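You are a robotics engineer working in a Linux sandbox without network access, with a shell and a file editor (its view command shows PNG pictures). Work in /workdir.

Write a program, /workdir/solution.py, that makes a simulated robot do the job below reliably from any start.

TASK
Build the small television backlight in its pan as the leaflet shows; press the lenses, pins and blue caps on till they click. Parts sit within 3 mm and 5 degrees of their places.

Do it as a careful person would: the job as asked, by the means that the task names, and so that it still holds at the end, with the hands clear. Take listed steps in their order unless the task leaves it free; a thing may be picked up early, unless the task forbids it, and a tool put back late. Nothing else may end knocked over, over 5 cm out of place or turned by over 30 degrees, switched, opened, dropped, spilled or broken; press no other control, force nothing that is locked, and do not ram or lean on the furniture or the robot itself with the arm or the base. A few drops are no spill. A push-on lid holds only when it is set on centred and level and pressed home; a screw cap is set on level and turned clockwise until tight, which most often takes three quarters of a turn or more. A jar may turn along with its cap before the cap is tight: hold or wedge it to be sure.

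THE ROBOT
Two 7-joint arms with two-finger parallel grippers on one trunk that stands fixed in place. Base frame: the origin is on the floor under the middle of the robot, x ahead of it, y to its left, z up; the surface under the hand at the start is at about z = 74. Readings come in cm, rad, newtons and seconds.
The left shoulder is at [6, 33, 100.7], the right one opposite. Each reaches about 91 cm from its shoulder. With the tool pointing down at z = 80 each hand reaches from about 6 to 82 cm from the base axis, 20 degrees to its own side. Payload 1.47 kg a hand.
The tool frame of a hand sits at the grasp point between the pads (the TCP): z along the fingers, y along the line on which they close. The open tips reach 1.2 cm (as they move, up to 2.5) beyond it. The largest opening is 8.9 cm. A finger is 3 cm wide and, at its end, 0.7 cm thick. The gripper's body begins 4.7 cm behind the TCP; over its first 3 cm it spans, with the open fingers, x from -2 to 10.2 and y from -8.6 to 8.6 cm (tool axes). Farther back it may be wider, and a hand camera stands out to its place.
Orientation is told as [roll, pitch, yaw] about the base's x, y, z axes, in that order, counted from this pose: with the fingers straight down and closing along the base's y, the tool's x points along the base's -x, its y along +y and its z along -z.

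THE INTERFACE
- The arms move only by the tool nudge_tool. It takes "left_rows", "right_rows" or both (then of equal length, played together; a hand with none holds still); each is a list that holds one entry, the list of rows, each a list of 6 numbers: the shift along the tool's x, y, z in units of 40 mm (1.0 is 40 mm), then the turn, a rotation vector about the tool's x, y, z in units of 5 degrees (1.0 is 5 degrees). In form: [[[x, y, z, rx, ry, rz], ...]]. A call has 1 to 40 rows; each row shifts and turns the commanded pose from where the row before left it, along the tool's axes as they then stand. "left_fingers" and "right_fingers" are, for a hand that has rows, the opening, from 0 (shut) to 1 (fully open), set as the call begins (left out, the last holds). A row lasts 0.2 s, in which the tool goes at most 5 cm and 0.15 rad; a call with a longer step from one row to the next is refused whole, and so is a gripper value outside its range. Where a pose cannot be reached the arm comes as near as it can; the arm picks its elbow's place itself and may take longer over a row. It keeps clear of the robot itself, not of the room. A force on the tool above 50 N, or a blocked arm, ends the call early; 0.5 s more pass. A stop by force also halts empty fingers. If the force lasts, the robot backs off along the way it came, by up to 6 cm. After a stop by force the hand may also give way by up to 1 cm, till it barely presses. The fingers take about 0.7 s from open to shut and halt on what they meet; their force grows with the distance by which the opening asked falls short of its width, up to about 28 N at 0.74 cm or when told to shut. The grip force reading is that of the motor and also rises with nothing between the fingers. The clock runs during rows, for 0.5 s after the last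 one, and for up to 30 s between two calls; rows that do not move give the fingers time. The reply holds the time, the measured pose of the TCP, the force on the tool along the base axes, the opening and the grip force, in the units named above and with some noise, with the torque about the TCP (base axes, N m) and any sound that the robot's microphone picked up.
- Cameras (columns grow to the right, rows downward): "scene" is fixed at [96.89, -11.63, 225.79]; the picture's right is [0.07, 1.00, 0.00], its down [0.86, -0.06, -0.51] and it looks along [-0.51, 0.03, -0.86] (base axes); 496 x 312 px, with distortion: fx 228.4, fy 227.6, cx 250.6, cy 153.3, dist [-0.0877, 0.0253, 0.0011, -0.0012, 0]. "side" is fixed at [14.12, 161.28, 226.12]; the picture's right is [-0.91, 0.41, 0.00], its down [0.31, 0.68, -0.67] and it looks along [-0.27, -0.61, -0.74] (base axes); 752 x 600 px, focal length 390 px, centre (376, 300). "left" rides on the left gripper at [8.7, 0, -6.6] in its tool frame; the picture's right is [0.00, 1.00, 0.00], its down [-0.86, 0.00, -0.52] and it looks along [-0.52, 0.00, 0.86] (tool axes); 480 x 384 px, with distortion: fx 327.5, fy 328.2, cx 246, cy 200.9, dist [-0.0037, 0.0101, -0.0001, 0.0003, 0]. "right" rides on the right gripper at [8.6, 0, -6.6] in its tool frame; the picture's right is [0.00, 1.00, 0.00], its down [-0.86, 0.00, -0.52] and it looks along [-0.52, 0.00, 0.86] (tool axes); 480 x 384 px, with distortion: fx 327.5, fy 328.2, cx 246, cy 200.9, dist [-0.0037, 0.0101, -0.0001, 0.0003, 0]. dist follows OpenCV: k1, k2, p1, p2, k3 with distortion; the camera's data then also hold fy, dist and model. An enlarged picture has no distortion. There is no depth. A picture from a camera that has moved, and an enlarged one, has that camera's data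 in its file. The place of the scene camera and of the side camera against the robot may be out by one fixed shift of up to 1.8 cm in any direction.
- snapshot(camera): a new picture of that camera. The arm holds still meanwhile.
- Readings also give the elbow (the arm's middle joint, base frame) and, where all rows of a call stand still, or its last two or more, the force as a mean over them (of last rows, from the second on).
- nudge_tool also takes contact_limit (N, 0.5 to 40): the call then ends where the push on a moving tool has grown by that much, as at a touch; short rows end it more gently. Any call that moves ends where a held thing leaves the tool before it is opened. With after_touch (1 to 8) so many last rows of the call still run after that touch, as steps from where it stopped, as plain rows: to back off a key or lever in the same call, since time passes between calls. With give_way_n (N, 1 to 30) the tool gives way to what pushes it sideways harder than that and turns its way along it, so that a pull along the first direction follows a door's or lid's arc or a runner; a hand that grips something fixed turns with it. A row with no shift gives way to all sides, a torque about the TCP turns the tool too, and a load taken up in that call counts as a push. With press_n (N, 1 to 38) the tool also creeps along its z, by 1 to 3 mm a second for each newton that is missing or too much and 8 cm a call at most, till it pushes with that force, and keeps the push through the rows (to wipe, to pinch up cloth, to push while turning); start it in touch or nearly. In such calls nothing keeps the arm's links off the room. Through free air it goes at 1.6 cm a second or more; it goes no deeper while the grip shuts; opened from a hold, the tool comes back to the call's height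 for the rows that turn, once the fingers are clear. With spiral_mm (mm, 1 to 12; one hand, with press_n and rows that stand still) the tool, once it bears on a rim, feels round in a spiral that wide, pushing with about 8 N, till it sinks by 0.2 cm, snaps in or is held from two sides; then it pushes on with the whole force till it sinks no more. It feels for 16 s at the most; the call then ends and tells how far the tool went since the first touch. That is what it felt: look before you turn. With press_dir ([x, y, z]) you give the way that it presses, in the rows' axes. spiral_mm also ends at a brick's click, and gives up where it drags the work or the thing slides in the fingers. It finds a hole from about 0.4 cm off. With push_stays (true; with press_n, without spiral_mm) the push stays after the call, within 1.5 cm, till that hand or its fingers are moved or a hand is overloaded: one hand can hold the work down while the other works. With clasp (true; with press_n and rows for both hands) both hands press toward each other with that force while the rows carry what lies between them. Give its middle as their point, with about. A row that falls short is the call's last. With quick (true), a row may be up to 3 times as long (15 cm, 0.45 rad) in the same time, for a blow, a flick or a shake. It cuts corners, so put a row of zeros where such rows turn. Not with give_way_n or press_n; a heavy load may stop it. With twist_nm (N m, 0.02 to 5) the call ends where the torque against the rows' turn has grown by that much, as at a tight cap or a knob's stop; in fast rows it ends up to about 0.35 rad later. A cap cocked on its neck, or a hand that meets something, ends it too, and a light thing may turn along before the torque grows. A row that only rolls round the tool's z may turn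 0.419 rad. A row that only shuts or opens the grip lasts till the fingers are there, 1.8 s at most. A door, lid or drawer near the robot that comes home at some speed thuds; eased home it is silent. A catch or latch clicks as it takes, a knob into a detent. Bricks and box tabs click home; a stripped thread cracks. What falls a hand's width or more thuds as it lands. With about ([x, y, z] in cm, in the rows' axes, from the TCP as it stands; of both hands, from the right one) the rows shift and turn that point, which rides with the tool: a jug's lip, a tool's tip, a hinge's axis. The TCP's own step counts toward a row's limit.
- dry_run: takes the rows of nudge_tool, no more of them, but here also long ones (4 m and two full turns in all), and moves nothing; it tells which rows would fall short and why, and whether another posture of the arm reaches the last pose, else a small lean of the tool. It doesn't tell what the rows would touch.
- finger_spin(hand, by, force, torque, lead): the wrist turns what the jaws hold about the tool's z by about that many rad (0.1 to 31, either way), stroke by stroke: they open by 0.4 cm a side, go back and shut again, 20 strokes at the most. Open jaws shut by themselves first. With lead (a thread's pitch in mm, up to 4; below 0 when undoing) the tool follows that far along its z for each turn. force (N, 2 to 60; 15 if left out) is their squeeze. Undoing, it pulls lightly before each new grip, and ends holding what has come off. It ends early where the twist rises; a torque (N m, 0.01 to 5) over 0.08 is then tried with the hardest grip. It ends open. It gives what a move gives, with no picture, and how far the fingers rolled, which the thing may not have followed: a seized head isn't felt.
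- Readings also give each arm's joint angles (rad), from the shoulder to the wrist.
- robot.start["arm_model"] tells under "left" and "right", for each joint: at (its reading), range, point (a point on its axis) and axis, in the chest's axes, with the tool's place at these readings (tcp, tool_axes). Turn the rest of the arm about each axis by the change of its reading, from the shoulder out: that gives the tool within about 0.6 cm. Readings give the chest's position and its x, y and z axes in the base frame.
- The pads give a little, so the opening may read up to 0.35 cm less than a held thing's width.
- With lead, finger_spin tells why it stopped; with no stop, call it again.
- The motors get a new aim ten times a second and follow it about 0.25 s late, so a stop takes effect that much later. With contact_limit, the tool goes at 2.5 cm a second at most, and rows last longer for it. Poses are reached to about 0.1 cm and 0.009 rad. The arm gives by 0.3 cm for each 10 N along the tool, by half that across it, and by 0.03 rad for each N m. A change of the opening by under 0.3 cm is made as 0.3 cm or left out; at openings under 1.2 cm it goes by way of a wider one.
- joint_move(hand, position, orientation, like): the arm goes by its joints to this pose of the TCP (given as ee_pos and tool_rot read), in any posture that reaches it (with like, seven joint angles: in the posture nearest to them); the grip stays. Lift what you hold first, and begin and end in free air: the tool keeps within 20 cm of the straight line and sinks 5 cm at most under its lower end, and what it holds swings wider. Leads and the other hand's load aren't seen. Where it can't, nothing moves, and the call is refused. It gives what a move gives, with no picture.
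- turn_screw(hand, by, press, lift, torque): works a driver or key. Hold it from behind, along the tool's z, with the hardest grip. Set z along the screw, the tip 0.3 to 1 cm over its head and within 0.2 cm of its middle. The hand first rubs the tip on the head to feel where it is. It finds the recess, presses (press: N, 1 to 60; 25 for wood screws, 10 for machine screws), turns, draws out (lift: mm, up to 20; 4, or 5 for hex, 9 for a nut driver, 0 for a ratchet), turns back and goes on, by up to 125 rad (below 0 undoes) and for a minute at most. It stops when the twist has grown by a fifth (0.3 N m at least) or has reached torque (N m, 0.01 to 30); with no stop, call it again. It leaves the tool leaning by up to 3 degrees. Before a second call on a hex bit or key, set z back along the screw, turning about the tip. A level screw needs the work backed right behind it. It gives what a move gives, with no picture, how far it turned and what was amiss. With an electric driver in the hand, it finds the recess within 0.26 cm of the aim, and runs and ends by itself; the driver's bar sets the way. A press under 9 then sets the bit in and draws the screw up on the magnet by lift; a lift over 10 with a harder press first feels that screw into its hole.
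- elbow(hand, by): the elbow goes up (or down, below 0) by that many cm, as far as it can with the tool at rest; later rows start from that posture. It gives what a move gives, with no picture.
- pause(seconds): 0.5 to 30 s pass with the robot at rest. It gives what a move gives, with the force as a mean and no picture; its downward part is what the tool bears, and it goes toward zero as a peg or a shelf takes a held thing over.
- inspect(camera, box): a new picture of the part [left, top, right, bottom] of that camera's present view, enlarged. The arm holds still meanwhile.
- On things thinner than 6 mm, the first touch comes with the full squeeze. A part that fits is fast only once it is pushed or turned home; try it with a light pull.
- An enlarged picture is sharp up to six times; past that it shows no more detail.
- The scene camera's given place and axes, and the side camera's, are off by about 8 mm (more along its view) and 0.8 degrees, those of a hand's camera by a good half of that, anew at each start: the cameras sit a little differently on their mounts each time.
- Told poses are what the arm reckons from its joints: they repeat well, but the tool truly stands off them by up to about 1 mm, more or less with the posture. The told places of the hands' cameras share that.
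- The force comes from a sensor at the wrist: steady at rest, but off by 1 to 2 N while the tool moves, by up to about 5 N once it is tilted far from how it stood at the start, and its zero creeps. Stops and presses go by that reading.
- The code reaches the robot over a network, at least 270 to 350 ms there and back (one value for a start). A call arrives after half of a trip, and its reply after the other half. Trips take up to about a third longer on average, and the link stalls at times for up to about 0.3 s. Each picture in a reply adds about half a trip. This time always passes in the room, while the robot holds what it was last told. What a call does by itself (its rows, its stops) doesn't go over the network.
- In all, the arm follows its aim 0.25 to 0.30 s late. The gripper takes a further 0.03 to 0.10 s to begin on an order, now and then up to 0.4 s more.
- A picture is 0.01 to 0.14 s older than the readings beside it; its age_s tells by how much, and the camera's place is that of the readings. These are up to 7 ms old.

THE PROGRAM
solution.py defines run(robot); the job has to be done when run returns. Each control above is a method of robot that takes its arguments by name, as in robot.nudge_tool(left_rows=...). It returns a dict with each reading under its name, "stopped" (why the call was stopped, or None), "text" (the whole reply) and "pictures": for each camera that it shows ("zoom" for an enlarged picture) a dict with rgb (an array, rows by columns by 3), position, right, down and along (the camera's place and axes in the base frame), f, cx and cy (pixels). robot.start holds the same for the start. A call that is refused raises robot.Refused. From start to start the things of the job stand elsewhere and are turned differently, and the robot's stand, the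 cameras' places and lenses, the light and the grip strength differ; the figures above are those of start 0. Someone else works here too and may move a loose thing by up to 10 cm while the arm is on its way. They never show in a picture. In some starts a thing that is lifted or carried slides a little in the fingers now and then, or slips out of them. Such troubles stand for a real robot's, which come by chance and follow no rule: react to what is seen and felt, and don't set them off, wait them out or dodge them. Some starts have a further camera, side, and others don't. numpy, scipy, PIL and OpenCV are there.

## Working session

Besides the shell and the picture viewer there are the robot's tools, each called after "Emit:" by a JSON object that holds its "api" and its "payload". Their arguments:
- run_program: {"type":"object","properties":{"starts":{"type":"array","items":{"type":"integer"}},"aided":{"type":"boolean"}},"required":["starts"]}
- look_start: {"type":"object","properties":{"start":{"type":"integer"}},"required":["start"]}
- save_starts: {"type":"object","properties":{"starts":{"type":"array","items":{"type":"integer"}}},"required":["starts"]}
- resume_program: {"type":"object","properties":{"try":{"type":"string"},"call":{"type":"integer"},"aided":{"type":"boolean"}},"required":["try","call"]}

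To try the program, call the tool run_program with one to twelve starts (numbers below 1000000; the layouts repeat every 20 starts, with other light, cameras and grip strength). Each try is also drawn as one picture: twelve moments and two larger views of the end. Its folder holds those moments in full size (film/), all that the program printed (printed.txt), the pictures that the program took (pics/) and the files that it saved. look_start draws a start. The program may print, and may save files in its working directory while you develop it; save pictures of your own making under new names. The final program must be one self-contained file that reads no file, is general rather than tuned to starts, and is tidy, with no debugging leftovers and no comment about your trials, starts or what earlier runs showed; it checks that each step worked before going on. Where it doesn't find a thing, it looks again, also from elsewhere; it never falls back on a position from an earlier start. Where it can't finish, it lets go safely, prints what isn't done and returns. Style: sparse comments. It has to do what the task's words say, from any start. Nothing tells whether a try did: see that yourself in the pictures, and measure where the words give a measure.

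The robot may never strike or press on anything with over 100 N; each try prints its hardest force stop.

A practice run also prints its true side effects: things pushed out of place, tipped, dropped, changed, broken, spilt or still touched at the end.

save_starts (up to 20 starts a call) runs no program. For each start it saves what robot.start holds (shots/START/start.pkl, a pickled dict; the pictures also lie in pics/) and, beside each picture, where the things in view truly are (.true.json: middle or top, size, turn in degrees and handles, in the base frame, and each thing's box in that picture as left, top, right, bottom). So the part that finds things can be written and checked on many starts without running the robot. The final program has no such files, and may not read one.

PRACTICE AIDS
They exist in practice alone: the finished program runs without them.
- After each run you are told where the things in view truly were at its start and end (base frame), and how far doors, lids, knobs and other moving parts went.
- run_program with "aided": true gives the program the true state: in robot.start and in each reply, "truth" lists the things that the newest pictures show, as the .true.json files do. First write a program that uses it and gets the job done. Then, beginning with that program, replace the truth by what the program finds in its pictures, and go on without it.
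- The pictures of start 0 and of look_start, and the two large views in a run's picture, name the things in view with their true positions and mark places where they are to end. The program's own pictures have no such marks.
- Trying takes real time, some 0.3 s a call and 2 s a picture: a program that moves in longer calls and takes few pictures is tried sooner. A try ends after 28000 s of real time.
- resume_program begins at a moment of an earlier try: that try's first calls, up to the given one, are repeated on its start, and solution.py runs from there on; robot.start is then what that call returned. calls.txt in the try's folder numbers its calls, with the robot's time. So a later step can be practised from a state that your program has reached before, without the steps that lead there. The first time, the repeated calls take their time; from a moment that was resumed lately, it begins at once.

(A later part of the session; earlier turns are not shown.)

```bash
cd /workdir && cat src/34_grasps*
```

```text
class Grasp:
    """A way to hold a thing: the tool's pose in the thing's axes, the opening on it and the opening before.

    The fingers may stop short by give; those of a thin grasp bear on the ground as they close."""

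    def __init__(self, cost, pose, width, spare=0.7, give=0.0, use="fit", thin=False):
        self.cost, self.pose, self.width, self.wide = cost, pose, width, width + spare
        self.give, self.use, self.thin = give, use, thin


def pinch(rot, grip, avoid, edge=0, margin=0.1):
    """The pose of the fingertips whose pads best cover grip and keep off avoid; edge moves them to one side."""
    middle = grip.mean(0)
    grip, avoid = (grip - middle) @ rot, (avoid - middle) @ rot
    x = np.arange(-3.0, 3.0, 0.04)[:, None]
    tip = np.where(np.abs(avoid[:, 0] - x) < 1.5 + margin, avoid[:, 2] - margin, 9.0).min(1)
    tip = np.minimum(tip, grip[:, 2].max() + 0.7)
    depth = np.minimum(1.5 - np.abs(grip[:, 0] - x), tip[:, None] - grip[:, 2])
    cover = np.clip(depth, -0.05, 0.4).mean(1)
    k = np.argmax(cover - (0.5 if edge else 0.002) * np.abs(x[:, 0] - edge))
    return Pose(middle + rot @ vec(x[k, 0], 0, tip[k]), rot), cover[k]


def behind_tips(pose, width):
    return pose.shifted(-tip_at(width) * pose.axis)


def by_corner(point, rot, tilt, width):
    """The tool pose that has the lowest corner of the fingertips at the point."""
    return Pose(point - rot @ vec(-1.5 * np.sign(tilt), 0, tip_at(width)), rot)


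def strip_grasps():
    """Askew, the fingers only hold a strip that has air under it. One that lies on its face is turned end over end."""
    slants = [(skew, 0) for skew in (0, -13, 13, -26, 26)] + [(0, roll) for roll in (-9, 9, -18, 18, -28, 28)]
    for end, tilt, (skew, roll), u in itertools.product((0, 180), (29, 22, 15, 37, 45, 54, -15, -28), slants, np.arange(-4.2, 4.9, 1.0)):
        depth = 0.55 if skew else 0.2 + 0.9 * np.tan(np.radians(abs(roll)))
        pose = lying(0, 0, 0, end) @ Pose(rot=rot_x(roll)) @ by_corner(vec(u, 0, -depth), aim(skew, tilt), tilt, 1.8)
        cost = abs(tilt - 29) / 14 + abs(skew) / 6 + abs(roll) / 20 + ((u + 2.2) / 2.0) ** 2 * (1 if u < -2 else 0.5)
        extra = 1.8 / np.cos(np.radians(skew)) - 1.8 + 1.5 * np.sin(np.radians(abs(skew)))
        for spare in (0.9, 0.45):
            how = dict(width=1.8, spare=extra + spare, give=0.1 if skew else 0.33, thin=not skew)
            yield Grasp(cost + 0.6 / spare, pose, use="shift" if roll else "fit", **how)
            if tilt < -20 and 3 < u < 4 and not skew and abs(roll) < 10:
                yield Grasp(abs(roll) / 5 + 0.6 / spare, OVERTURN @ pose, use="turn", **how)
            yield Grasp(cost + 0.6 / spare, OVERTURN @ pose, use="shift", **how)


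def frame_grasps():
    """The best ones have a corner hole right under the camera."""
    places = [(u, -6.6, 0) for u in (0, -2.5, 2.5, -4.5, 4.5, -7, 7)] + [(10.6, v, 90) for v in (0, -2.5, 2.5)]
    for half, (u, v, way), end, tilt, roll in itertools.product((0, 180), places, (0, 180), (0, 12, 25, 38), (0, -12, 12)):
        pose = by_corner(vec(u, v, 0.2), aim(way + end, tilt, roll), tilt, 1.6)
        pose = pose.shifted(-1.3 * np.sign(tilt) * flat(pose.R[:, 0]))
        ahead = (6.6 if way else 10.6) - (v if way else u) * (-1 if end else 1)
        cost = tilt / 25 + abs(roll) / 3 + way / 30 + min(abs(ahead - 6.1) / 1.5, 3)
        yield Grasp(cost, lying(0, 0, 0, half) @ pose, 1.6, 1.2, 0.1)


def diffuser_grasps():
    tab = np.array([(u, 0, 0.1) for u in np.arange(11.7, 13.3, 0.2)])
    avoid = np.array([(11.5, 0, z) for z in np.arange(-2, 0.3, 0.1)] + [(u, 0, -1.2) for u in np.arange(8, 18, 0.1)])
    for half, end, tilt, roll in itertools.product((0, 180), (0, 180), (0, 15, 30, 42), (0, -10, 10, -20, 20)):
        pose = pinch(aim(end, tilt, roll), tab, avoid)[0]
        yield Grasp(tilt / 25 + abs(roll) / 3 + end / 360, lying(0, 0, 0, half) @ behind_tips(pose, 2.4), 2.4, 1.2)
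    for half, end, tilt, skew in itertools.product((0, 180), (0, 180), (30, 45), (-30, -15, 15, 30)):
        pose = by_corner(vec(12.6, 0, -0.5), aim(end + skew, tilt), tilt, 2.4)
        yield Grasp(abs(skew) / 5, lying(0, 0, 0, half) @ pose, 2.4, 1.6, use="shift")
    for half in (0, 180):
        yield Grasp(8, lying(0, 0, 0, half) @ by_corner(vec(11.6, 0, -0.2), aim(0, 8), 8, 2.4), 2.4, 1.2, 0.33, thin=True)


def reflector_grasps():
    places = [(u, -5.85, 0) for u in (0, -2, 2, -4, 4, -6, 6)] + [(9.85, v, 90) for v in (0, -2, 2)]
    for half, (u, v, way), end, tilt in itertools.product((0, 180), places, (0, 180), (0, 15, 30, 42)):
        wall = Pose((u, v, 1.78), rot_z(way) @ rot_x(26))
        pose = wall @ by_corner(vec(0, 0, -0.7 - tilt / 60), aim(end, tilt), tilt, 0.5)
        yield Grasp(tilt / 12 + (np.hypot(u, v) - 5.85) / 3, lying(0, 0, 0, half) @ pose, 0.1, 1.3)


# For each round kind: the stretches (from, to, radius) by which it can be gripped, the best first, and the
# height that the pads must stay above when it goes in.
WAISTS = {LENS: ([(0.05, 0.58, 0.88)], 0.02), CAP: ([(0.15, 1.05, 0.65)], 0.15),
          PIN: ([(0.4, 1.05, 0.42), (0.02, 0.11, 0.7), (-0.35, -0.1, 0.2)], 0.13)}
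# The leans at which it rests, each with the leans from which it settles there.
RESTS = {LENS: [(0, 0, 45), (90, 80, 97), (180, 140, 180)], CAP: [(0, 0, 33), (90, 60, 122), (180, 147, 180)],
         PIN: [(38.5, 32, 46), (106, 62, 150), (180, 151, 180)]}
# The tilt at which the tool sets down a part that it turns.
STROKES = {LENS: 75, CAP: 66, PIN: 66, STRIP: 84}


def ground_line(kind, rot, down):
    """Points along the plane on which the turned part would stand if this way were down."""
    reach = np.max(kind.solid[::7] @ rot.T @ down)
    return reach * down + np.outer(np.arange(-5, 5, 0.05), np.cross(EY, down))


@functools.lru_cache(None)
def round_pinch(kind, lean, tilt, skew, waist, use, edge):
    """For a part that leans toward the camera's side: a tool pose in its axes, the opening, the cover and the give."""
    low, high, radius = WAISTS[kind][0][waist]
    if abs(skew) == 90:
        low = high = radius = kind.middle[2]
    rot, tool = rot_z(skew) @ rot_y(lean), aim(0, tilt)
    avoid = [ground_line(kind, rot, -UP)]
    if kind is PIN:
        points = kind.solid[np.hypot(kind.solid[:, 0], kind.solid[:, 1]) > radius + 0.1] @ rot.T
        avoid.append(points[np.abs(points[:, 1]) > radius - 0.05])
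    if use == "fit":
        avoid.append(rot @ (WAISTS[kind][1] * UP) + np.outer(np.arange(-5, 5, 0.05), rot[:, 0]))
    elif use == "turn":
        avoid.append(ground_line(kind, rot, rot_y(STROKES[kind] - tilt) @ -UP))
    grip = np.outer(np.linspace(low, high, 7), rot[:, 2])
    pose, cover = pinch(tool, grip, np.vstack(avoid), edge)
    risen = pose.inv()(grip - np.arange(0.0, 0.65, 0.05)[:, None, None] * UP)
    held = np.any((np.abs(risen[..., 0]) < 1.42) & (risen[..., 2] < -0.08), axis=1)
    give = min(0.05 * np.argmin(np.r_[held[1:], False]), 0.25 if kind is PIN else 0.6)
    return Pose(rot=rot.T) @ behind_tips(pose, 2 * radius), 2 * radius, cover, give


def round_use(kind, lean, tilt):
    """What a square grip is good for, and its cost; the part leans toward the camera's side."""
    if -8 <= tilt + lean <= 50:
        best = 15 if kind is LENS else 25
        return "fit", abs(tilt - best) / 40 + abs(tilt + lean - best) / 25
    if any(lean - (STROKES[kind] - tilt) <= high and rest < lean - 25 for rest, _, high in RESTS[kind]):
        return "turn", abs(tilt) / 25
    return "shift", abs(tilt - 25) / 25


def round_grasps(kind, lean):
    """The grasps of a part at the origin that leans toward x."""
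    level = lean % 180 == 0
    turns = [(az, 1) for az in range(0, 360, 10)] if level else [(0, 1), (0, -1)]
    skews = (0,) if level else (0, -15, 15, -30, 30) + (-90, 90) * (kind is not PIN and 70 < lean < 110)
    for (az, side), tilt, skew, waist in itertools.product(turns, (25, 15, 32, 39, 46, 54, 7, 0, -8, -18, -30), skews,
                                                           range(len(WAISTS[kind][0]))):
        stance = Pose(rot=rot_z(az) @ rot_y(lean) @ rot_z(90 - 90 * side))
        use, cost = round_use(kind, side * lean, tilt)
        if use == "fit" and (waist or skew) or use == "turn" and (abs(skew) > 20 or waist and lean < 150):
            use, cost = "shift", abs(tilt - 25) / 25
        slant = abs(wrap(skew, 90))
        for edge in (0, -1.1, 1.1):
            tool, width, cover, give = round_pinch(kind, side * lean, tilt, skew, waist, use, edge)
            ways = [(1.0, 0), (0.5, 0)] + [(1.0, -14), (1.0, 14)] * (use == "shift" and not edge)
            for spare, roll in ways if cover > 0.06 else ():
                rolled = tool @ Pose((0, 0, 2.5), rot_x(roll)) @ Pose((0, 0, -2.5))
                yield Grasp(cost + 6 * (0.4 - cover) + slant / 8 + abs(roll) / 5 + waist + 0.7 / spare + abs(edge),
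                            stance @ rolled, width, spare + slant / 25, give, use)


@functools.lru_cache(40)
def all_grasps(kind, lean):
    """The grasps of a kind, and their poses stacked."""
    fixed = {STRIP: strip_grasps, FRAME: frame_grasps, DIFFUSER: diffuser_grasps, REFLECTOR: reflector_grasps}
    grasps = list(round_grasps(kind, lean) if kind.round else fixed[kind]())
    return grasps, *stack([g.pose for g in grasps])


def footing(thing, pan):
    """The axes in which the thing's grasps are told, and the lean of a round one."""
    if not thing.kind.round:
        return thing.pose, 0
    lean = round(angle(thing.pose.axis, UP))
    if min(lean, 180 - lean) < 12:
        return lying(*thing.pose.p, pan.yaw), 180 * (lean > 90)
    return lying(*thing.pose.p, heading(thing.pose.axis)), lean


def stack(poses):
    return np.array([p.p for p in poses]), np.array([p.R for p in poses])


# For each kind: its seats in the pan, how far above its seat it first meets anything, how far above it may
# be let go, and how far the fingers open to let go.
SEATS = {STRIP: ([lying(u, 0, BED, 90) for u in BEDS], 0.6, 0.15, 0.8),
         LENS: ([lying(u, v, BED + 0.16) for u, v in LEDS], 0.2, 0.1, 0.8),
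         REFLECTOR: ([lying(0, 0, BED + 0.16)], 1.9, 1.8, 0.9),
         PIN: ([lying(u, v, SOCKET + 0.01) for u, v in SOCKETS], 0.55, 0.1, 0.8),
         DIFFUSER: ([lying(0, 0, RIM)], POST_TOP - RIM, 0.9, 0.8),
         FRAME: ([lying(0, 0, RIM + 0.2)], POST_TOP - RIM - 0.2, 0.2, 0.8),
         CAP: ([lying(u, v, RIM + 1.1) for u, v in POSTS], POST_TOP - RIM - 1.1, 0.1, 0.8)}


def plan_seat(arm, heights, pan, kind, hold, width, seats):
    """The easiest (cost, seat, turn about it) for a part that sits at hold in the tool's axes, or None."""
    turns = range(0, 360, 12) if kind.round else (0, 180)
    options = [(seat, yaw) for seat in seats for yaw in turns]
    back = hold.inv()
    p, rot = stack([pan @ seat @ lying(0, 0, 0, yaw) for seat, yaw in options])
    p, rot = p + rot @ back.p, rot @ back.R
    costs = arm.strain(p, rot, 0.3) + 6 * np.maximum(1.6 - arm.posture(p, rot)[0], 0)
    costs[(rot[:, 2, 2] > -0.55) | (rot[:, 2, 0] < -0.5)] = np.inf
    if kind is LENS:
        costs += 1.5 * (np.abs(rot[:, :, 1] @ pan.R[:, 0]) > 0.88)
    for k in np.argsort(costs)[:40]:
        if np.isfinite(costs[k]):
            gap = arm.clearance(heights, Pose(p[k], rot[k]), width, width + SEATS[kind][3])
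            if gap > -SEATS[kind][2] - 0.07 * (kind is STRIP):
                return costs[k] - 2 * min(gap, 0), *options[k]
    return None


def lookout(arm, heights, target):
    """The tool pose over the load's seat from which the camera sees past the load."""
    kind = arm.load.kind
    tool = target.shifted((SEATS[kind][1] + 2.2) * UP) @ arm.hold.inv()
    ahead, aside = unit(flat(tool.R[:, 0])), unit(flat(tool.R[:, 1]))
    if kind is STRIP:
        crossed = [lying(*target.p, spin) @ Pose(-target.p) @ tool for spin in (-40, 40, -25, 25)]
        swings = vec(*[abs(wrap(attitude(pose.R)[0] - attitude(arm.goal.R)[0])) for pose in crossed])
        tool = crossed[np.argmin(arm.strain(*stack(crossed)) + swings / 60 + vec(0, 0, 1, 1))]
        return tool.shifted(np.clip(0.8 - arm.clearance(heights, tool, arm.width, arm.width), 0, 3) * UP)
    if kind is FRAME:
        return tool.shifted(2.0 * aside * np.sign(aside @ (arm.shoulder - tool.p)))
    return tool.shifted((8.0 if kind is DIFFUSER and arm.hold.p[0] > 3 else -2.0) * ahead)


def open_views(arm, heights, thing, poses):
    """Those of the tool poses from which a round part is in plain sight, made up to two views by other ones."""
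    middle = thing.middle
    points = middle + ring(0, 0, 0.2, 0.6)[:, :3]
    eye = lambda pose: pose(arm.eye.p)
    sight = lambda pose: heights.in_sight(points, eye(pose))
    poses = [pose for pose in poses if sight(pose) > 0.7]
    spare = [arm.facing(middle, arm.bearing(middle) + az, tilt, 17) for az in (0, -35, 35, -70, 70) for tilt in (31, 18, 44, 5, 55)]
    while len(poses) + len(thing.views) < 2:
        eyes = [eye(pose) for pose in poses] + [view.pose.p for view in thing.views]
        novelty = lambda pose: min([25.0] + [angle(eye(pose) - middle, other - middle) for other in eyes])
        costs = arm.strain(*stack(spare)) + [-10 * sight(p) - novelty(p) / 6 + angle(eye(p) - middle, UP) / 40 for p in spare]
        poses.insert(0, spare[np.argmin(costs)])
    return poses


def ways_out(heights, thing):
    """How much of a strip is under other things (all, if one lies on it) and the shifts that free it, the shortest first."""
    under = thing.pose(slab(5.1, 0.9, 0.0)[::11])
    over = heights.at(under) - under[:, 2]
    covered = over > 0.65
    if np.mean(covered & (over < 1.35)) > 0.004:
        return 1.0, []
    own, ways = Heights(np.zeros_like(heights.z), [thing]) if covered.any() else None, []
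    for way in range(0, 360, 15) if covered.any() else ():
        shifts = np.outer(np.arange(0.3, 7.0, 0.3), rot_z(thing.pose.yaw + way) @ EX)
        trail = under + shifts[:, None]
        rise = heights.at(trail) - under[:, 2]
        blocked = np.maximum.accumulate(np.mean((rise > 0.3) & (own.close[cells(trail)] == 0), axis=1) > 0.004)
        free = np.flatnonzero(~blocked[2:] & np.all(rise[:-2] < 0.65, axis=1))
        ways += list(shifts[free[:1] + 2])
    return covered.mean(), sorted(ways, key=norm)


def plan_pick(arms, heights, thing, pan, seats, present=None):
    """The easiest (cost, arm, grasp) for the thing, or None; present is an (arm, tool pose) to keep near to.

    Without seats the thing is only to be moved."""
    kind, (axes, lean) = thing.kind, footing(thing, pan)
    covered, ways = ways_out(heights, thing) if kind is STRIP else (0.0, [])
    if covered > (0.45 if ways else 0.03):
        return None
    grasps, p, rot = all_grasps(kind, lean)
    p, rot = axes(p), axes.R @ rot
    patience = 0.6 ** len(thing.missed)
    detour = {"fit": 0.0, "turn": 8.0 * patience, "shift": 16.0 * patience} if seats else {"fit": 0.0, "turn": 0.0, "shift": 2.0}
    own = np.array([g.cost + detour[g.use] + 8 * g.thin * abs(r[2, 1]) for g, r in zip(grasps, rot)])
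< truncated 23 characters > -0.55) | (rot[:, 2, 0] < -0.6)] = np.inf
    unlike = lambda tool: np.linalg.norm(p - tool.p, axis=1) + 3 * np.linalg.norm(rot - tool.R, axis=(1, 2))
    for tool in thing.missed:
        own += 5 * np.exp(-unlike(tool) / 2.5)
    best, onward = None, {}
    for arm in arms:
        costs = own + arm.strain(p, rot)
        if present:
            costs += 0.3 * np.minimum(unlike(present[1]), 4) if arm is present[0] else 1.5
        for k in np.argsort(costs)[:4000]:
            if costs[k] >= (best[0] if best else np.inf):
                break
            grasp, tool = copy.copy(grasps[k]), Pose(p[k], rot[k])
            gap = arm.clearance(heights, tool, grasp.width, grasp.wide)
            if gap < -grasp.give:
                continue
            grasp.pose = thing.pose.inv() @ tool
            cost = costs[k] - 6 * min(gap, 0) - 40 * min(gap + 0.22, 0)
            if grasp.use == "fit" and seats:
                key = (arm.side, *np.round(rot[k, 2], 2)) if kind.round else (arm.side, *np.round(grasp.pose.p, 2))
                if key not in onward:
                    onward[key] = plan_seat(arm, heights, pan, kind, grasp.pose.inv(), grasp.width, seats)
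                cost += onward[key][0] if onward[key] else detour["shift"]
            if not best or cost < best[0]:
                best = cost, arm, grasp
    return best


def fallen(kind, pose):
    """How a part that is let go at this pose comes to lie: a strip that stands on its end or edge topples."""
    for rest, low, high in RESTS.get(kind, ()):
        if low <= angle(pose.axis, UP) <= high:
            return resting(kind, rot_z(heading(pose.axis)) @ rot_y(rest), pose(kind.middle), pose(kind.outside)[:, 2].min())
    for k, half in enumerate((5.1, 0.9) if kind is STRIP else ()):
        if abs(pose.R[2, k]) > 0.7:
            up = pose.R[:, k] * np.sign(pose.R[2, k])
            return lying(*(pose.p - half * up + half * unit(flat(up))), heading(up) - 90 * k)
    return pose


def stood_up(pose, tool):
    """The pose of a strip once the fingers have raised it on its edge."""
    across = tool.R[:, 1] * np.copysign(1, tool.R[:, 1] @ pose.axis)
    along = unit(pose.R[:, 0] - across * (across @ pose.R[:, 0]))
    low = pose(STRIP.hull)[:, 2].min() + 5.1 * abs(along[2])
    middle = pose.p - across * (across @ (pose.p - tool.p))
    return Pose((*middle[:2], low + 0.9), np.c_[along, np.cross(across, along), across])


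def rest_stances(arm):
    """The (cost, tilt, roll) with which the tool can set its load down."""
    kind, hold = arm.load.kind, arm.hold
    ways = [] if kind.round else [rot_x(lean) @ hold.R.T for lean in (0, 180, 57, -57)]
    _, tilt, roll = attitude(next((rot for rot in ways if rot[2, 2] < -0.45), arm.origin.R))
    if arm.grasp.use != "turn":
        return [(0.0, tilt, roll)]
    if kind is STRIP:
        return [(0.0, STROKES[kind], 0), (20.0, tilt, roll)]
    lean = lambda t: angle(aim(0, t) @ hold.axis, UP)
    return [(0.1 * abs(lean(t) - rest) + 0.15 * max(t - 70, 0), t, 0) for t in range(30, 77, 2) for rest, low, high in RESTS[kind]
            if low <= lean(t) <= high and rest < lean(tilt) - 25] + [(20.0, tilt, roll)]


def rest_poses(arm, helper, bench, heights, spared):
    """Many (cost, tool pose) at which to set the load down, away from the spared things and handy for the helper."""
    kind, hold, fingers = arm.load.kind, arm.hold, hand_points(*[round(arm.width, 1)] * 2)[0]
    small = kind.round or kind is STRIP
    taken = (heights.z > bench.table + 0.01) | swell((Heights(bench.level, spared).z > bench.table).astype(np.uint8), 2.5 if small else 0.5)
    top = bench.top
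    if not small:
        top = (1 - swell(1 - swell(top, 0.7), 0.7)) | swell(top, 2.0) & (1 - np.maximum.accumulate(top, axis=0))
    room = cv2.distanceTransform(top & (1 - taken), cv2.DIST_L2, 5) * CELL
    spots = grid(1.5, 0.0).reshape(-1, 3)
    spots = spots[(room[cells(spots)] > 2.0) & (np.linalg.norm(spots - flat(helper.shoulder), axis=1) < 76)]
    away = np.degrees(np.arctan2(*(spots - helper.shoulder)[:, 1::-1].T))
    far = np.linalg.norm(spots - flat(helper.shoulder), axis=1)
    handy = 0.3 * np.maximum(np.abs(far - 56) - 7, 0) + 0.02 * np.linalg.norm(spots - flat(arm.goal.p), axis=1)
    handy += sum(6 * np.exp(-np.linalg.norm(spots - flat(stop), axis=1) / 3) for stop in arm.load.stops)
    p, rot, costs = [], [], []
    for (cost, tilt, roll), az in itertools.product(rest_stances(arm), range(0, 360, 15)):
        r = aim(az, tilt, roll)
        held = Pose(rot=r) @ hold
        part = fallen(kind, held)
        middle = flat(part(kind.middle))
        least = room[cells(spots[:, None] + part(kind.solid[::len(kind.solid) // (40 if kind.round else 300) + 1]) - middle)].min(1)
        own = cost + handy + np.where(least > 0.4, 0.8 * np.maximum(3.5 - least, 0) ** 2, np.inf)
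        if kind.round and 20 < angle(part.axis, UP) < 160:
            own += 0.06 * np.maximum(np.abs(wrap(heading(part.axis) - away)) - 80, 0)
        elif kind is STRIP and part.axis[2] < 0:
            own += 0.1 * np.maximum(45 - np.abs(wrap(part.yaw - away, 180)), 0)
        low = min(held(kind.outside)[:, 2].min(), np.min(fingers @ r[2]) + 0.5)
        p.append(spots - middle + (bench.table - low) * UP)
        rot.append(np.broadcast_to(r, (len(spots), 3, 3)))
        costs.append(own)
    p, rot, costs = np.vstack(p), np.vstack(rot), np.concatenate(costs)
    costs += arm.strain(p, rot)
    return ((costs[k], Pose(p[k], rot[k])) for k in np.argsort(costs)[:6000])


def plan_rest(arms, arm, bench, seats, spared):
    """The tool pose at which to set the load down so that it is the easiest to take again."""
    kind, heights, pan = arm.load.kind, bench.heights(arm.load), bench.pan.pose
    helper = min(arms, key=lambda a: norm(pan.p - a.shoulder))
    best, tried = (np.inf, arm.origin), []
    if kind is DIFFUSER:
        tools = [lying(*t.pose.p, t.pose.yaw + yaw) @ arm.hold.inv() for t in bench.all(BLOCK) for yaw in (0, 180)]
        return min(tools + [arm.origin], key=lambda tool: arm.strain(*stack([tool]))[0] + 5 * (tool is arm.origin))
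    for cost, tool in rest_poses(arm, helper, bench, heights, spared):
        if cost + 3 >= best[0] or len(tried) == 6:
            break
        there = Thing(kind, fallen(kind, tool @ arm.hold))
        novel = all(norm(there.middle - p) > 4 for p in tried)
        if novel and arm.clearance(heights, tool, arm.width, arm.width + 1.2) > (-0.35 if kind.round else -1.0):
            tried.append(there.middle)
            plan = plan_pick(arms, heights, there, pan, seats)
            cost += plan[0] if plan else 60
            best = (cost, tool) if cost < best[0] else best
    return best[1]


def sweep(middle, shift, spin):
    """The steps of a shift along the bench with a spin about the middle."""
    count = max(2, int(norm(shift) / 0.4 + abs(spin) / 4))
    return [lying(*(middle + t * shift), t * spin) @ Pose(-middle) for t in np.arange(1, count + 1) / count]


def strip_touches(arms, thing, spin):
    """The (arm, tool pose, opening) with which the fingertips may bear on a strip."""
    pose, width = thing.pose, 7.6 if spin else 0.0
    points = [pose((u, 0, 0.16 * (pose.axis[2] > 0))) for u in ((0,) if spin else (0, -1.2, 1.2, -4, 4))]
    turns = (-90, 90) if spin else (0, -20, 20, -40, 40, -60, 60, -80, 80, -100, 100)
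    for point, tilt, turned, arm in itertools.product(points, (20, 12, 32, -12, 39, 46, 5, 55, 64), turns, arms):
        yield arm, by_corner(point, aim(turned + (pose.yaw if spin else arm.bearing(pose.p)), tilt), tilt, width), width


def wedges(arms, heights, thing):
    """The (arm, tool pose, opening) with which the slanted ends of the shut fingers hook a round part, the surest first."""
    points, found = thing.pose(thing.kind.underside), []
    slants = itertools.product((0, 10, 20, 32, 45, 58, -10, -20, -30), (0, -10, 10, -20, 20, -32, 32))
    for (tilt, roll), turned, arm in itertools.product(list(slants)[1:], range(-120, 121, 15), arms):
        rot = aim(arm.bearing(thing.middle) + turned, tilt, roll)
        touch, slope = points[np.argmin(points @ rot[:, 2])], angle(rot[:, 2], -UP)
        for depth in (0.45, 0.22, 0.1):
            tool = Pose(touch - rot @ vec(np.sign(tilt) * (depth - 1.5), np.sign(roll) * (0.76 - depth), tip_at(0)), rot)
            strain = arm.strain(*stack([tool]))[0]
            if strain > 2.5:
                break
            if arm.clearance(heights, tool, 0.0, 0.0) > 0.05:
                found.append((strain + 0.5 / depth + 30 / min(slope, 30), arm, tool))
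                break
    return [(arm, tool, 0.0) for _, arm, tool in sorted(found, key=lambda f: f[0])]


def plan_slide(touches, heights, steps):
    """The first of the touches with which the hand can follow the steps, or None."""
    for arm, tool, width in touches:
        way = [tool] + [step @ tool for step in steps[::-3]]
        if arm.strain(*stack(way)).max() < 2.5 and all(arm.clearance(heights, p, width, width) > 0.05 for p in way):
            return arm, tool, width
    return None


def hindrance(arms, heights, thing):
    """How far out and how hemmed in a thing lies."""
    middle = thing.middle
    about = thing.pose(slab(6.0, 3.0, 0.0)[::37]) if thing.kind is STRIP else middle + disc(2.6, 0.0)[::13]
    far = min(norm(flat(middle - arm.shoulder)) for arm in arms)
    return 0.8 * max(far - 64, 0) + 25 * np.mean(np.clip(heights.at(about) - middle[2], 0, 1))


def plan_drag(arms, heights, thing, bench, seats):
    """The drag (cost, steps, arm, tool pose, opening) to where the thing is the easiest to take, or None."""
    kind, pose, pan, top = thing.kind, thing.pose, bench.pan.pose, bench.top
    if kind is not STRIP and not kind.round:
        return None
    ways = list(pan.yaw + np.arange(0, 360, 15 if kind.round else 90)) + list(pose.yaw + np.arange(0, 360, 30)) * (kind is STRIP)
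    if kind is STRIP:
        under = pose(slab(4.9, 0.7, 0.0 if pose.axis[2] > 0 else 0.3)[::23])
        moves = [(d, 0) for d in (0.7, 1.3, 2.5, 4, 7, 11, 16)] + [(d, spin) for d in (2, 4, 7) for spin in (-25, 25, -40, 40, -60, 60)]
    else:
        under, moves = pose(kind.middle + 0.8 * (kind.underside - kind.middle)), [(0.7, 0), (1.3, 0), (2.4, 0), (4, 0), (7, 0)]
    efforts = sorted((0.4 * distance + 4 / distance + abs(spin) / 12, distance, spin) for distance, spin in moves)
    best, hooks = None, wedges(arms, heights, thing) if kind.round else None
    for (effort, distance, spin), way in itertools.product(efforts, ways):
        if best and effort + 2 > best[0] or distance * abs(np.sin(np.radians(way - pose.yaw))) > 7.1:
            continue
        ahead = rot_z(way) @ EX
        steps = sweep(thing.middle, ahead * distance, spin)
        touches = [h for h in hooks if angle(flat(h[1].axis), ahead) < 24] if kind.round else strip_touches(arms, thing, spin)
        trail = np.array([step(under) for step in steps])
        ground = heights.at(trail)
        ceiling = np.minimum(np.minimum.accumulate(ground), under[:, 2] + 0.1) + 0.12
        base, there = ground[-1].max(), steps[-1] @ pose
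        if touches and np.all(ground[1:] < ceiling[1:]) and top[cells(trail)].all() and np.mean(ground[-1] > base - 0.15) > 0.8:
            level = lying(*there.p[:2], base, there.yaw) @ (Pose() if there.axis[2] > 0 else Pose(0.14 * UP) @ OVERTURN)
            there = Thing(kind, resting(kind, there.R, there(kind.middle), base) if kind.round else level)
            plan = plan_pick(arms, heights, there, pan, seats)
            pry = not plan and plan_pry(arms, heights, there, pan)
            cost = effort + (plan[0] if plan else 25 if pry else 40 + hindrance(arms, heights, there))
            cost += sum(10 * np.exp(-norm(flat(there.middle - p)) / 2) for p in thing.stops)
            slide = (not best or cost < best[0]) and plan_slide(touches, heights, steps)
            best = (cost, steps, *slide) if slide else best
    return best


def plan_pull(arms, heights, thing, pan):
    """For a part that lies close outside the pan: how the shut fingers hook the wall there and draw the pan away.

    Returns the (steps, arm, tool pose, opening), or None."""
    place, halves = flat(pan.inv()(thing.middle)), vec(11.3, 7.3)
    beyond = np.abs(place[:2]) - halves
    k = np.argmax(beyond)
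    out = np.sign(place[k]) * pan.R[:, k]
    if not 0 < beyond[k] < 3.0 or beyond.min() > 1.5 or out[0] < -0.5:
        return None
    wall = pan(0.4 * place) + (halves[k] - 0.4 * abs(place[k])) * out
    wall[2] = heights.at(wall - 0.6 * out) - 0.9
    for gap, tilt, turned, arm in itertools.product((0.7, 1.0, 1.3, 1.6), (20, 28, 36, 44), (0, -20, 20), arms):
        tool = by_corner(wall + gap * out, aim(arm.bearing(wall) + turned, tilt), tilt, 0.0)
        if arm.strain(*stack([tool]))[0] < 2.5 and arm.clearance(heights, tool, 0.0, 0.0) > 0.3:
            return sweep(pan.p, -2.7 * out, 0), arm, tool, 0.0
    return None


def plan_pry(arms, heights, thing, pan, tried=()):
    """For a strip that lies along a bed: how one pad jams it against the far wall and swings its near end out.

    Returns the (arm, tool pose, opening, way to that wall, the swing's steps), or None."""
    inside, width, best = pan.inv() @ thing.pose, 5.6, (np.inf, None)
    if thing.kind is not STRIP or np.any(np.abs(inside.p) > (10, 1.3, 1.0)) or abs(wrap(inside.yaw - 90, 180)) > 8:
        return None
    heights, roomy = copy.copy(heights), copy.copy(heights)
    heights.close, roomy.close = heights.z, swell(heights.z * (heights.z < pan.p[2] + 2), 0.3)
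    for spin, end in itertools.product((26, 19, 13), (-1, 1)):
        ahead = thing.pose.R[:, 0] * end
        way = unit(flat(ahead)) * max(0.9 - inside.p[1] * np.sign(ahead @ pan.R[:, 1]), 0.05)
        there = thing.pose.shifted(way)
        steps = sweep(there.p + 5.1 * ahead, 0.03 * spin * unit(way), spin * np.sign(np.cross(ahead, there.p - pan.p)[2]))
        for side, tilt, offset, arm in itertools.product((-1, 1), (22, 15, 29, -15, -22), np.arange(-0.75, 0.8, 0.15), arms):
            cost = (26 - spin) / 4 + abs(tilt - 22) / 20 + 2.5 * abs(offset) + 0.3 * norm(way)
            rot = rot_z(heading(ahead) - 90 * side) @ rot_x(3.5 * side) @ aim(0, tilt)
            corner = flat(there(vec(-5.24 * end, offset, 0))) + (pan.p[2] + FLOOR) * UP
            tool = by_corner(corner - rot[:, 1] * side * width / 2, rot, tilt, width)
            poses = [tool] + [step @ tool.shifted(1.4 * UP) for step in steps[::-2]]
            cost += sum(1.5 * np.exp(-norm(tool.p - old.p) - 2 * norm(tool.R - old.R)) for old in tried)
            if cost < best[0]:
                cost += arm.strain(*stack(poses)).max() - 15 * min(arm.clearance(roomy, tool, width, width) + 0.07, 0)
            if cost < best[0] and all(arm.clearance(heights, pose, width, width) > -0.07 for pose in poses):
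                best = cost, (arm, tool, width, way, steps)
    return best[1]
```

```bash
cd /workdir && cat dev/p_dev.py && cat dev/ed.py && cat /tmp/peek.py && ls runs/042*start208* | head -60 && sed -n 1,128p src/40_moves.py
```

```text
import pickle, os, time, traceback
np.set_printoptions(precision=2, suppress=True, linewidth=200)
PATIENCE, MINUTES = 30, 50
KINDS = {k.name: k for k in list(COUNTS) + [BLOCK]}


class Proxy:
    def __init__(self, robot):
        self._r, self.n, self.start, self.Refused, self.k, self.cams = robot, 0, robot.start, robot.Refused, 0, []

    def __getattr__(self, name):
        def call(**kw):
            self.n += 1
            self.t0 = self.__dict__.get("t0", time.time())
            if time.time() - self.t0 > 60 * MINUTES or self.n > self.__dict__.get("n0", 0) + 1700:
                raise SystemError("dev time cap")
            r = getattr(self._r, name)(**kw)
            if name in ("snapshot", "inspect"):
                self.k += 1
                self.truth = r.get("truth")
                print(f"         (pic {self.k} call {self.n})")
            else:
                more = [l for l in r["text"].splitlines() if not l.startswith(("left_", "right_", "chest ", "time:", "stops so far")) and "joints allow" not in l and "changed by as much" not in l and l.strip()]
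                if more:
                    print(f"         ({name} {self.n}: {more})"[:400])
            return r
        return call


P2 = lambda p: None if p is None else (p.p, p.R)
Q2 = lambda t: None if t is None else Pose(*t)


def checkpoint(self):
    b = self.bench
    if any(a.load for a in self.arms):
        return
    state = dict(n=self.robot.n, things=[(t.kind.name, P2(t.pose), P2(t.seat), t.tries, [P2(m) for m in t.missed]) for t in b.things],
                 maps=(b.table, b.bare, b.covered, b.ground.astype(np.float16)), busy=self.busy and self.busy.side, start=self.start0,
                 arms=[(P2(a.fix), P2(a.goal), P2(a.at), a.width, a.asked, a.joints) for a in self.arms])
    import gzip
    pickle.dump(state, gzip.open(f"state_{self.robot.n}.pkl", "wb", 1))
    self.idle = getattr(self, "idle", 0) + 1 if getattr(self, "done", -1) == sum(t.seat is not None for t in b.things) else 0
    self.done = sum(t.seat is not None for t in b.things)
    if self.idle >= PATIENCE:
        raise SystemError("dev abort")
    print(f"## checkpoint {self.robot.n} t {max(a.reply.get('time', 0) for a in self.arms):.0f} done {self.done}")


Job.checkpoint = checkpoint
_picture = Arm.picture


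def picture(self, *a, **k):
    v = _picture(self, *a, **k)
    v.k = self.robot.k
    self.robot.cams.append((self.robot.k, self.side, P2(v.pose), P2(v.tool), v.f, v.c, v.dist, self.width))
    pickle.dump(self.robot.cams, open("cams.pkl", "wb"))
    return v


Arm.picture = picture
_remeasure, MEASURED, JOB = remeasure, [], []
NAMES = dict(lens="round lens", pin="support pin", cap="blue push cap", strip="strip")


def true_near(kind, p):
    truth = [t for t in JOB[0].robot.__dict__.get("truth") or [] if NAMES.get(kind.name, kind.name) in t["name"] and "centre" in t]
    t = min(truth, key=lambda t: norm(np.array(t["centre"]) - p), default=None)
    return t and (t["centre"], t.get("tilt"), t.get("yaw"))


def remeasure(thing, heights, *more):
    found, t = _remeasure(thing, heights, *more), true_near(thing.kind, thing.middle)
    MEASURED.append((thing.kind.name, [v.k for v in thing.views], P2(thing.pose), P2(found), t,
                     [(o.kind.name, P2(o.pose)) for o in JOB[0].bench.things if o is not thing]))
    pickle.dump(MEASURED, open("measured.pkl", "wb"))
    if t and (found is None or norm(found(thing.kind.middle) - t[0]) > 0.25 or abs(angle(found.axis, UP) - t[1]) > 12):
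        print("      TRUE", t)
    return found


_search = Crew.search


def search(self, kind):
    about = self.bench.last_seen.get(kind)
    ok = _search(self, kind)
    if ok and self.robot.__dict__.get("truth"):
        t = self.bench.all(kind)[-1]
        true = true_near(kind, t.middle)
        if not true or norm(t.middle - true[0]) > 0.7:
            print("      TRUE?", true, about is not None and true_near(kind, about))
    return ok


Crew.search = search
_play, DROPS = Arm.play, {}


def play(self, poses, width=None, rest=0, **options):
    poses = list(poses)
    rng = DROPS.setdefault("rng", np.random.default_rng(int(1e4 * abs(self.shoulder.sum() + self.mount.p.sum())) + self.robot.n))
    if self.load and len(poses) > 5 and not options and DROPS.get(self.load.kind.name, 0) > 0 and rng.random() < DROPS.get("p", 0.4):
        DROPS[self.load.kind.name] -= 1
        _play(self, poses[:rng.integers(len(poses) // 2, len(poses) + 1)])
        print("   DEV DROP at", self.at(self.hold.p))
        _play(self, [], width=self.width + 1.2, rest=3)
        _play(self, [], width=0, rest=3)
        self.dropped = True
        return False
    return _play(self, poses, width, rest, **options)


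Arm.play = play


def restore(robot, path):
    import gzip
    s = pickle.load(gzip.open(path, "rb"))
    robot.start, robot.n, robot.n0 = s["start"], s["n"], s["n"]
    job = Job(robot)
    b = job.bench
    b.table, b.bare, b.covered, ground = s["maps"]
    b.level[:] = b.table
    b.ground = np.where(ground > b.table + 0.2, ground, b.table).astype(np.float32)
    for name, pose, seat, tries, missed in s["things"]:
        t = Thing(KINDS[name], Q2(pose))
        t.seat, t.tries, t.missed = Q2(seat), tries, [Q2(m) for m in missed]
        b.things.append(t)
    for a, (fix, goal, at, a.width, a.asked, a.joints) in zip(job.arms, s["arms"]):
        a.fix, a.goal, a.at, a.calibrated = Q2(fix), Q2(goal), Q2(at), True
        if a.side == s["busy"]:
            job.busy = a
    job.start0 = s["start"]
    return job


def run(robot):
    robot = Proxy(robot)
    if RESUME:
        job = restore(robot, RESUME)
        JOB.append(job)
    else:
        job = Job(robot)
        JOB.append(job)
        job.start0 = {k: v for k, v in robot.start.items() if k != "truth"}
        job.start0["pictures"] = {k: robot.start["pictures"][k] for k in ("left", "right")}
        job.survey()
        print([(t.kind.name, t.pose.p.round(1).tolist()) for t in job.bench.things if t.kind in (STRIP, PIN, CAP)], {k.name: job.bench.missing(k) for k in COUNTS if job.bench.missing(k)})
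        job.checkpoint()
    try:
        for kind in STEPS:
            if kind.name in ONLY or not ONLY:
                if kind is DIFFUSER and job.free_seats(kind):
                    job.clear_rim()
                if not job.install(kind):
                    break
        job.finish()
    except SystemError as e:
        print(e)
    except Exception:
        print(traceback.format_exc())
    print("\n" * 3 + " " * 2600 + "END", {k.name: len(job.free_seats(k)) for k in STEPS if job.free_seats(k)})


def true_strip(self):
    if not PEEK:
        return
    self.robot.snapshot(camera=self.busy.side)
    pan = self.bench.pan.pose
    print("      PEEK", self.busy.force, [(t["name"][:12], t["centre"], t.get("tilt"), t.get("yaw")) for t in self.robot.truth or [] if "centre" in t and norm(vec(*t["centre"]) - pan.p) < 11 and ("light strip" in t["name"] or "pan" in t["name"])])


Job.true_strip, PEEK = true_strip, False
def sub(f,a,b):
    import glob
    f=glob.glob('/workdir/src/%s*.py'%f)[0] if f[0].isdigit() else '/workdir/'+f
    s=open(f).read(); assert s.count(a)==1,(f,s.count(a),a); open(f,'w').write(s.replace(a,b))
def cut(f,a,b,new):
    """replaces from a up to (not including) b; b None = end of file"""
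    import glob
    f=glob.glob('/workdir/src/%s*.py'%f)[0] if f[0].isdigit() else '/workdir/'+f
    s=open(f).read(); assert s.count(a)==1,(f,s.count(a),a); i=s.index(a); j=len(s) if b is None else s.index(b,i+1); open(f,'w').write(s[:i]+new+s[j:])
PEEK = True
calls.txt
cams.pkl
film
film.png
measured.pkl
pics
printed.txt
solution.py
state_106.pkl
state_125.pkl
state_150.pkl
state_179.pkl
state_203.pkl
state_209.pkl
state_233.pkl
state_24.pkl
state_246.pkl
state_256.pkl
state_260.pkl
state_283.pkl
state_306.pkl
state_330.pkl
state_355.pkl
state_381.pkl
state_403.pkl
state_428.pkl
state_44.pkl
state_450.pkl
state_470.pkl
state_495.pkl
state_524.pkl
state_547.pkl
state_564.pkl
state_582.pkl
state_606.pkl
state_632.pkl
state_645.pkl
state_661.pkl
state_674.pkl
state_69.pkl
state_696.pkl
state_731.pkl
state_758.pkl
state_782.pkl
state_809.pkl
state_813.pkl
state_817.pkl
state_821.pkl
state_825.pkl
state_829.pkl
state_835.pkl
state_839.pkl
state_843.pkl
state_847.pkl
state_851.pkl
state_857.pkl
state_862.pkl
state_866.pkl
state_870.pkl
state_874.pkl
SWEEPS = [[(76, 30), (50, 30), (50, 6), (76, 6), (76, -12), (50, -12), (50, -34), (76, -34), (76, -56), (50, -56)],
          [(82, 42), (62, 42), (44, 42), (44, 18), (63, 18), (84, 18), (83, -3), (63, -3), (44, -3), (44, -24),
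           (63, -24), (84, -24), (84, -45), (63, -45), (44, -45), (55, -66), (76, -66)]]


class Crew:
    """The two arms over the bench: getting about and looking."""

    def __init__(self, robot):
        self.robot = robot
        self.arms = [Arm(robot, "left"), Arm(robot, "right")]
        self.bench = Bench(74.0)
        self.busy = None
        self.troubles = (Setback, robot.Refused, ValueError, IndexError, cv2.error)

    def nearest(self, point):
        return min(self.arms, key=lambda arm: norm(flat(point - arm.shoulder)))

    def rest_pose(self, arm):
        return Pose((55, 58 * arm.sign, self.bench.table + 21), aim(20 * arm.sign, 15))

    def park(self):
        arm, self.busy = self.busy, None
        if arm and not self.cross(arm, self.rest_pose(arm)):
            self.untangle(arm)

    def untangle(self, arm):
        """Brings the joints back to the middle of their range, by way of a pose with the upper arm upright."""
        rest = self.rest_pose(arm)
        self.cross(arm, rest.shifted(vec(-6, -3 * arm.sign, 1)), margin=4.0)
        arm.rise(max(0.0, self.bench.table + 18 - arm.goal.p[2]), 2.0)
        try:
            arm.unwind(rest)
        except self.robot.Refused:
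            print(f"the {arm.side} arm keeps its posture")

    def cross(self, arm, goal, width=None, margin=1.6):
        """Takes the hand and its load up, across and down, clear of everything; returns whether it got there."""
        heights = self.bench.heights(arm.load)
        wide = max(arm.width, width or 0)
        near, far = hand_points(round(wide, 1), round(wide, 1))
        gaps = []
        for pose in [arm.goal] + arm.path(arm.goal, goal, 2.0):
            gaps += [heights.gap(pose(near[::3]), True), heights.gap(pose(far), True)]
            if arm.load:
                gaps.append(heights.gap((pose @ arm.hold)(arm.load.kind.underside), True))
        lift = max(0.0, margin - min(gaps)) * UP
        start = arm.goal.shifted(lift)
        if wide > arm.width + 3 and gaps[0] < 4:
            arm.move(start.shifted(2 * UP), step=2.0)
        rise = arm.path(arm.goal, start, 1.5) + [start] if start.p[2] > arm.goal.p[2] + 0.2 else []
        arm.play(rise + arm.path(start, goal.shifted(lift), 3.0 if arm.load else 4.5), width=width)
        arm.check_load()
        if norm(flat(arm.at.p - goal.p)) > 1.5 or norm(rotvec_of(arm.at.R @ goal.R.T)) > 0.15:
            return False
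        if norm(arm.goal.p - goal.p) > 0.01:
            arm.move(goal, step=1.5)
            arm.check_load()
        return arm.is_at(goal)

    def travel(self, arm, goal, width=None):
        if self.busy is not arm:
            self.park()
        self.busy = arm
        if goal.p[2] < self.bench.table + 15 and np.any(np.abs(arm.joints[:5:2]) > (2.8, 1.9, 2.4)) and not arm.load:
            print("      untangle", arm.joints)  # DEV
            self.untangle(arm)
        if not self.cross(arm, goal, width):
            print("      fell short", arm.at.p - goal.p, arm.joints)  # DEV
            self.untangle(arm)
            if not self.cross(arm, goal, width, 2.5):
                arm.unreached.append(goal)
                raise Setback("the arm can't get there")

    def overview(self, places, distance=32):
        """A view from above of each place."""
        views = {arm: [] for arm in self.arms}
        for x, y in places:
            point = vec(x, y, self.bench.table)
            arm = self.nearest(point)
            tries = [arm.facing(point, az, tilt, distance) for az, tilt in ((0, 31), (arm.bearing(point), 38), (arm.bearing(point), 50))]
            pose = next((p for p, cost in zip(tries, arm.strain(*stack(tries))) if cost < 1.5), tries[-1])
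            if self.busy is not arm:
                self.park()
            self.busy = arm
            if not self.cross(arm, pose, OPEN) and norm(arm.at.p - pose.p) > 5:
                self.untangle(arm)
                self.cross(arm, pose, OPEN)
            views[arm].append(arm.picture())
        for arm, own in views.items():
            if own and not arm.calibrated:
                arm.calibrate(own)
        return [view for own in views.values() for view in own]

    def survey(self):
        for arm in self.arms:
            arm.unwind(Pose((44, 47 * arm.sign, self.bench.table + 24), aim(0, 25)))
        bench, views = self.bench, []
        for sweep in SWEEPS:
            views += self.overview(sweep)
            for kind in COUNTS:
                if kind is LENS:
                    bench.chart(views)
                bench.find(views, kind)
            if not any(bench.missing(kind) for kind in (PAN, STRIP, REFLECTOR, DIFFUSER, FRAME)):
                break
        bench.chart(views)

    def search(self, kind):
        """Looks for parts of this kind, first where one got lost and then all over the bench; returns whether any turned up."""
        bench, views, known = self.bench, [], len(self.bench.all(kind))
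        nearby, misled, about = [], 0, bench.last_seen.get(kind)
        if about is not None:
            misled = bench.failures(kind, about, 16.0)
            middle = vec(np.clip(about[0], 48, 80), about[1], 0)
            nearby = [[(middle + rot_z(az + 50 * misled) @ (5.5 * EX))[:2] for az in (120, 0, -120)]]
        for sweep in nearby + SWEEPS:
            close = len(sweep) == 3 and kind.round
            fresh = self.overview(sweep, 25 if close else 32)
            views += fresh
            bench.find(views, kind, True, about, 0.33 if sweep is SWEEPS[-1] else 0.5 + 0.035 * misled * close)
            print("   search", kind.name, [(t.pose.p.round(1), round(t.pose.score, 2)) for t in bench.all(kind)[known:]])  # DEV
            for thing in bench.all(kind)[known:]:
                thing.lost_at = about
            if len(bench.all(kind)) > known:
                bench.chart(fresh)
                return True
        return False
```

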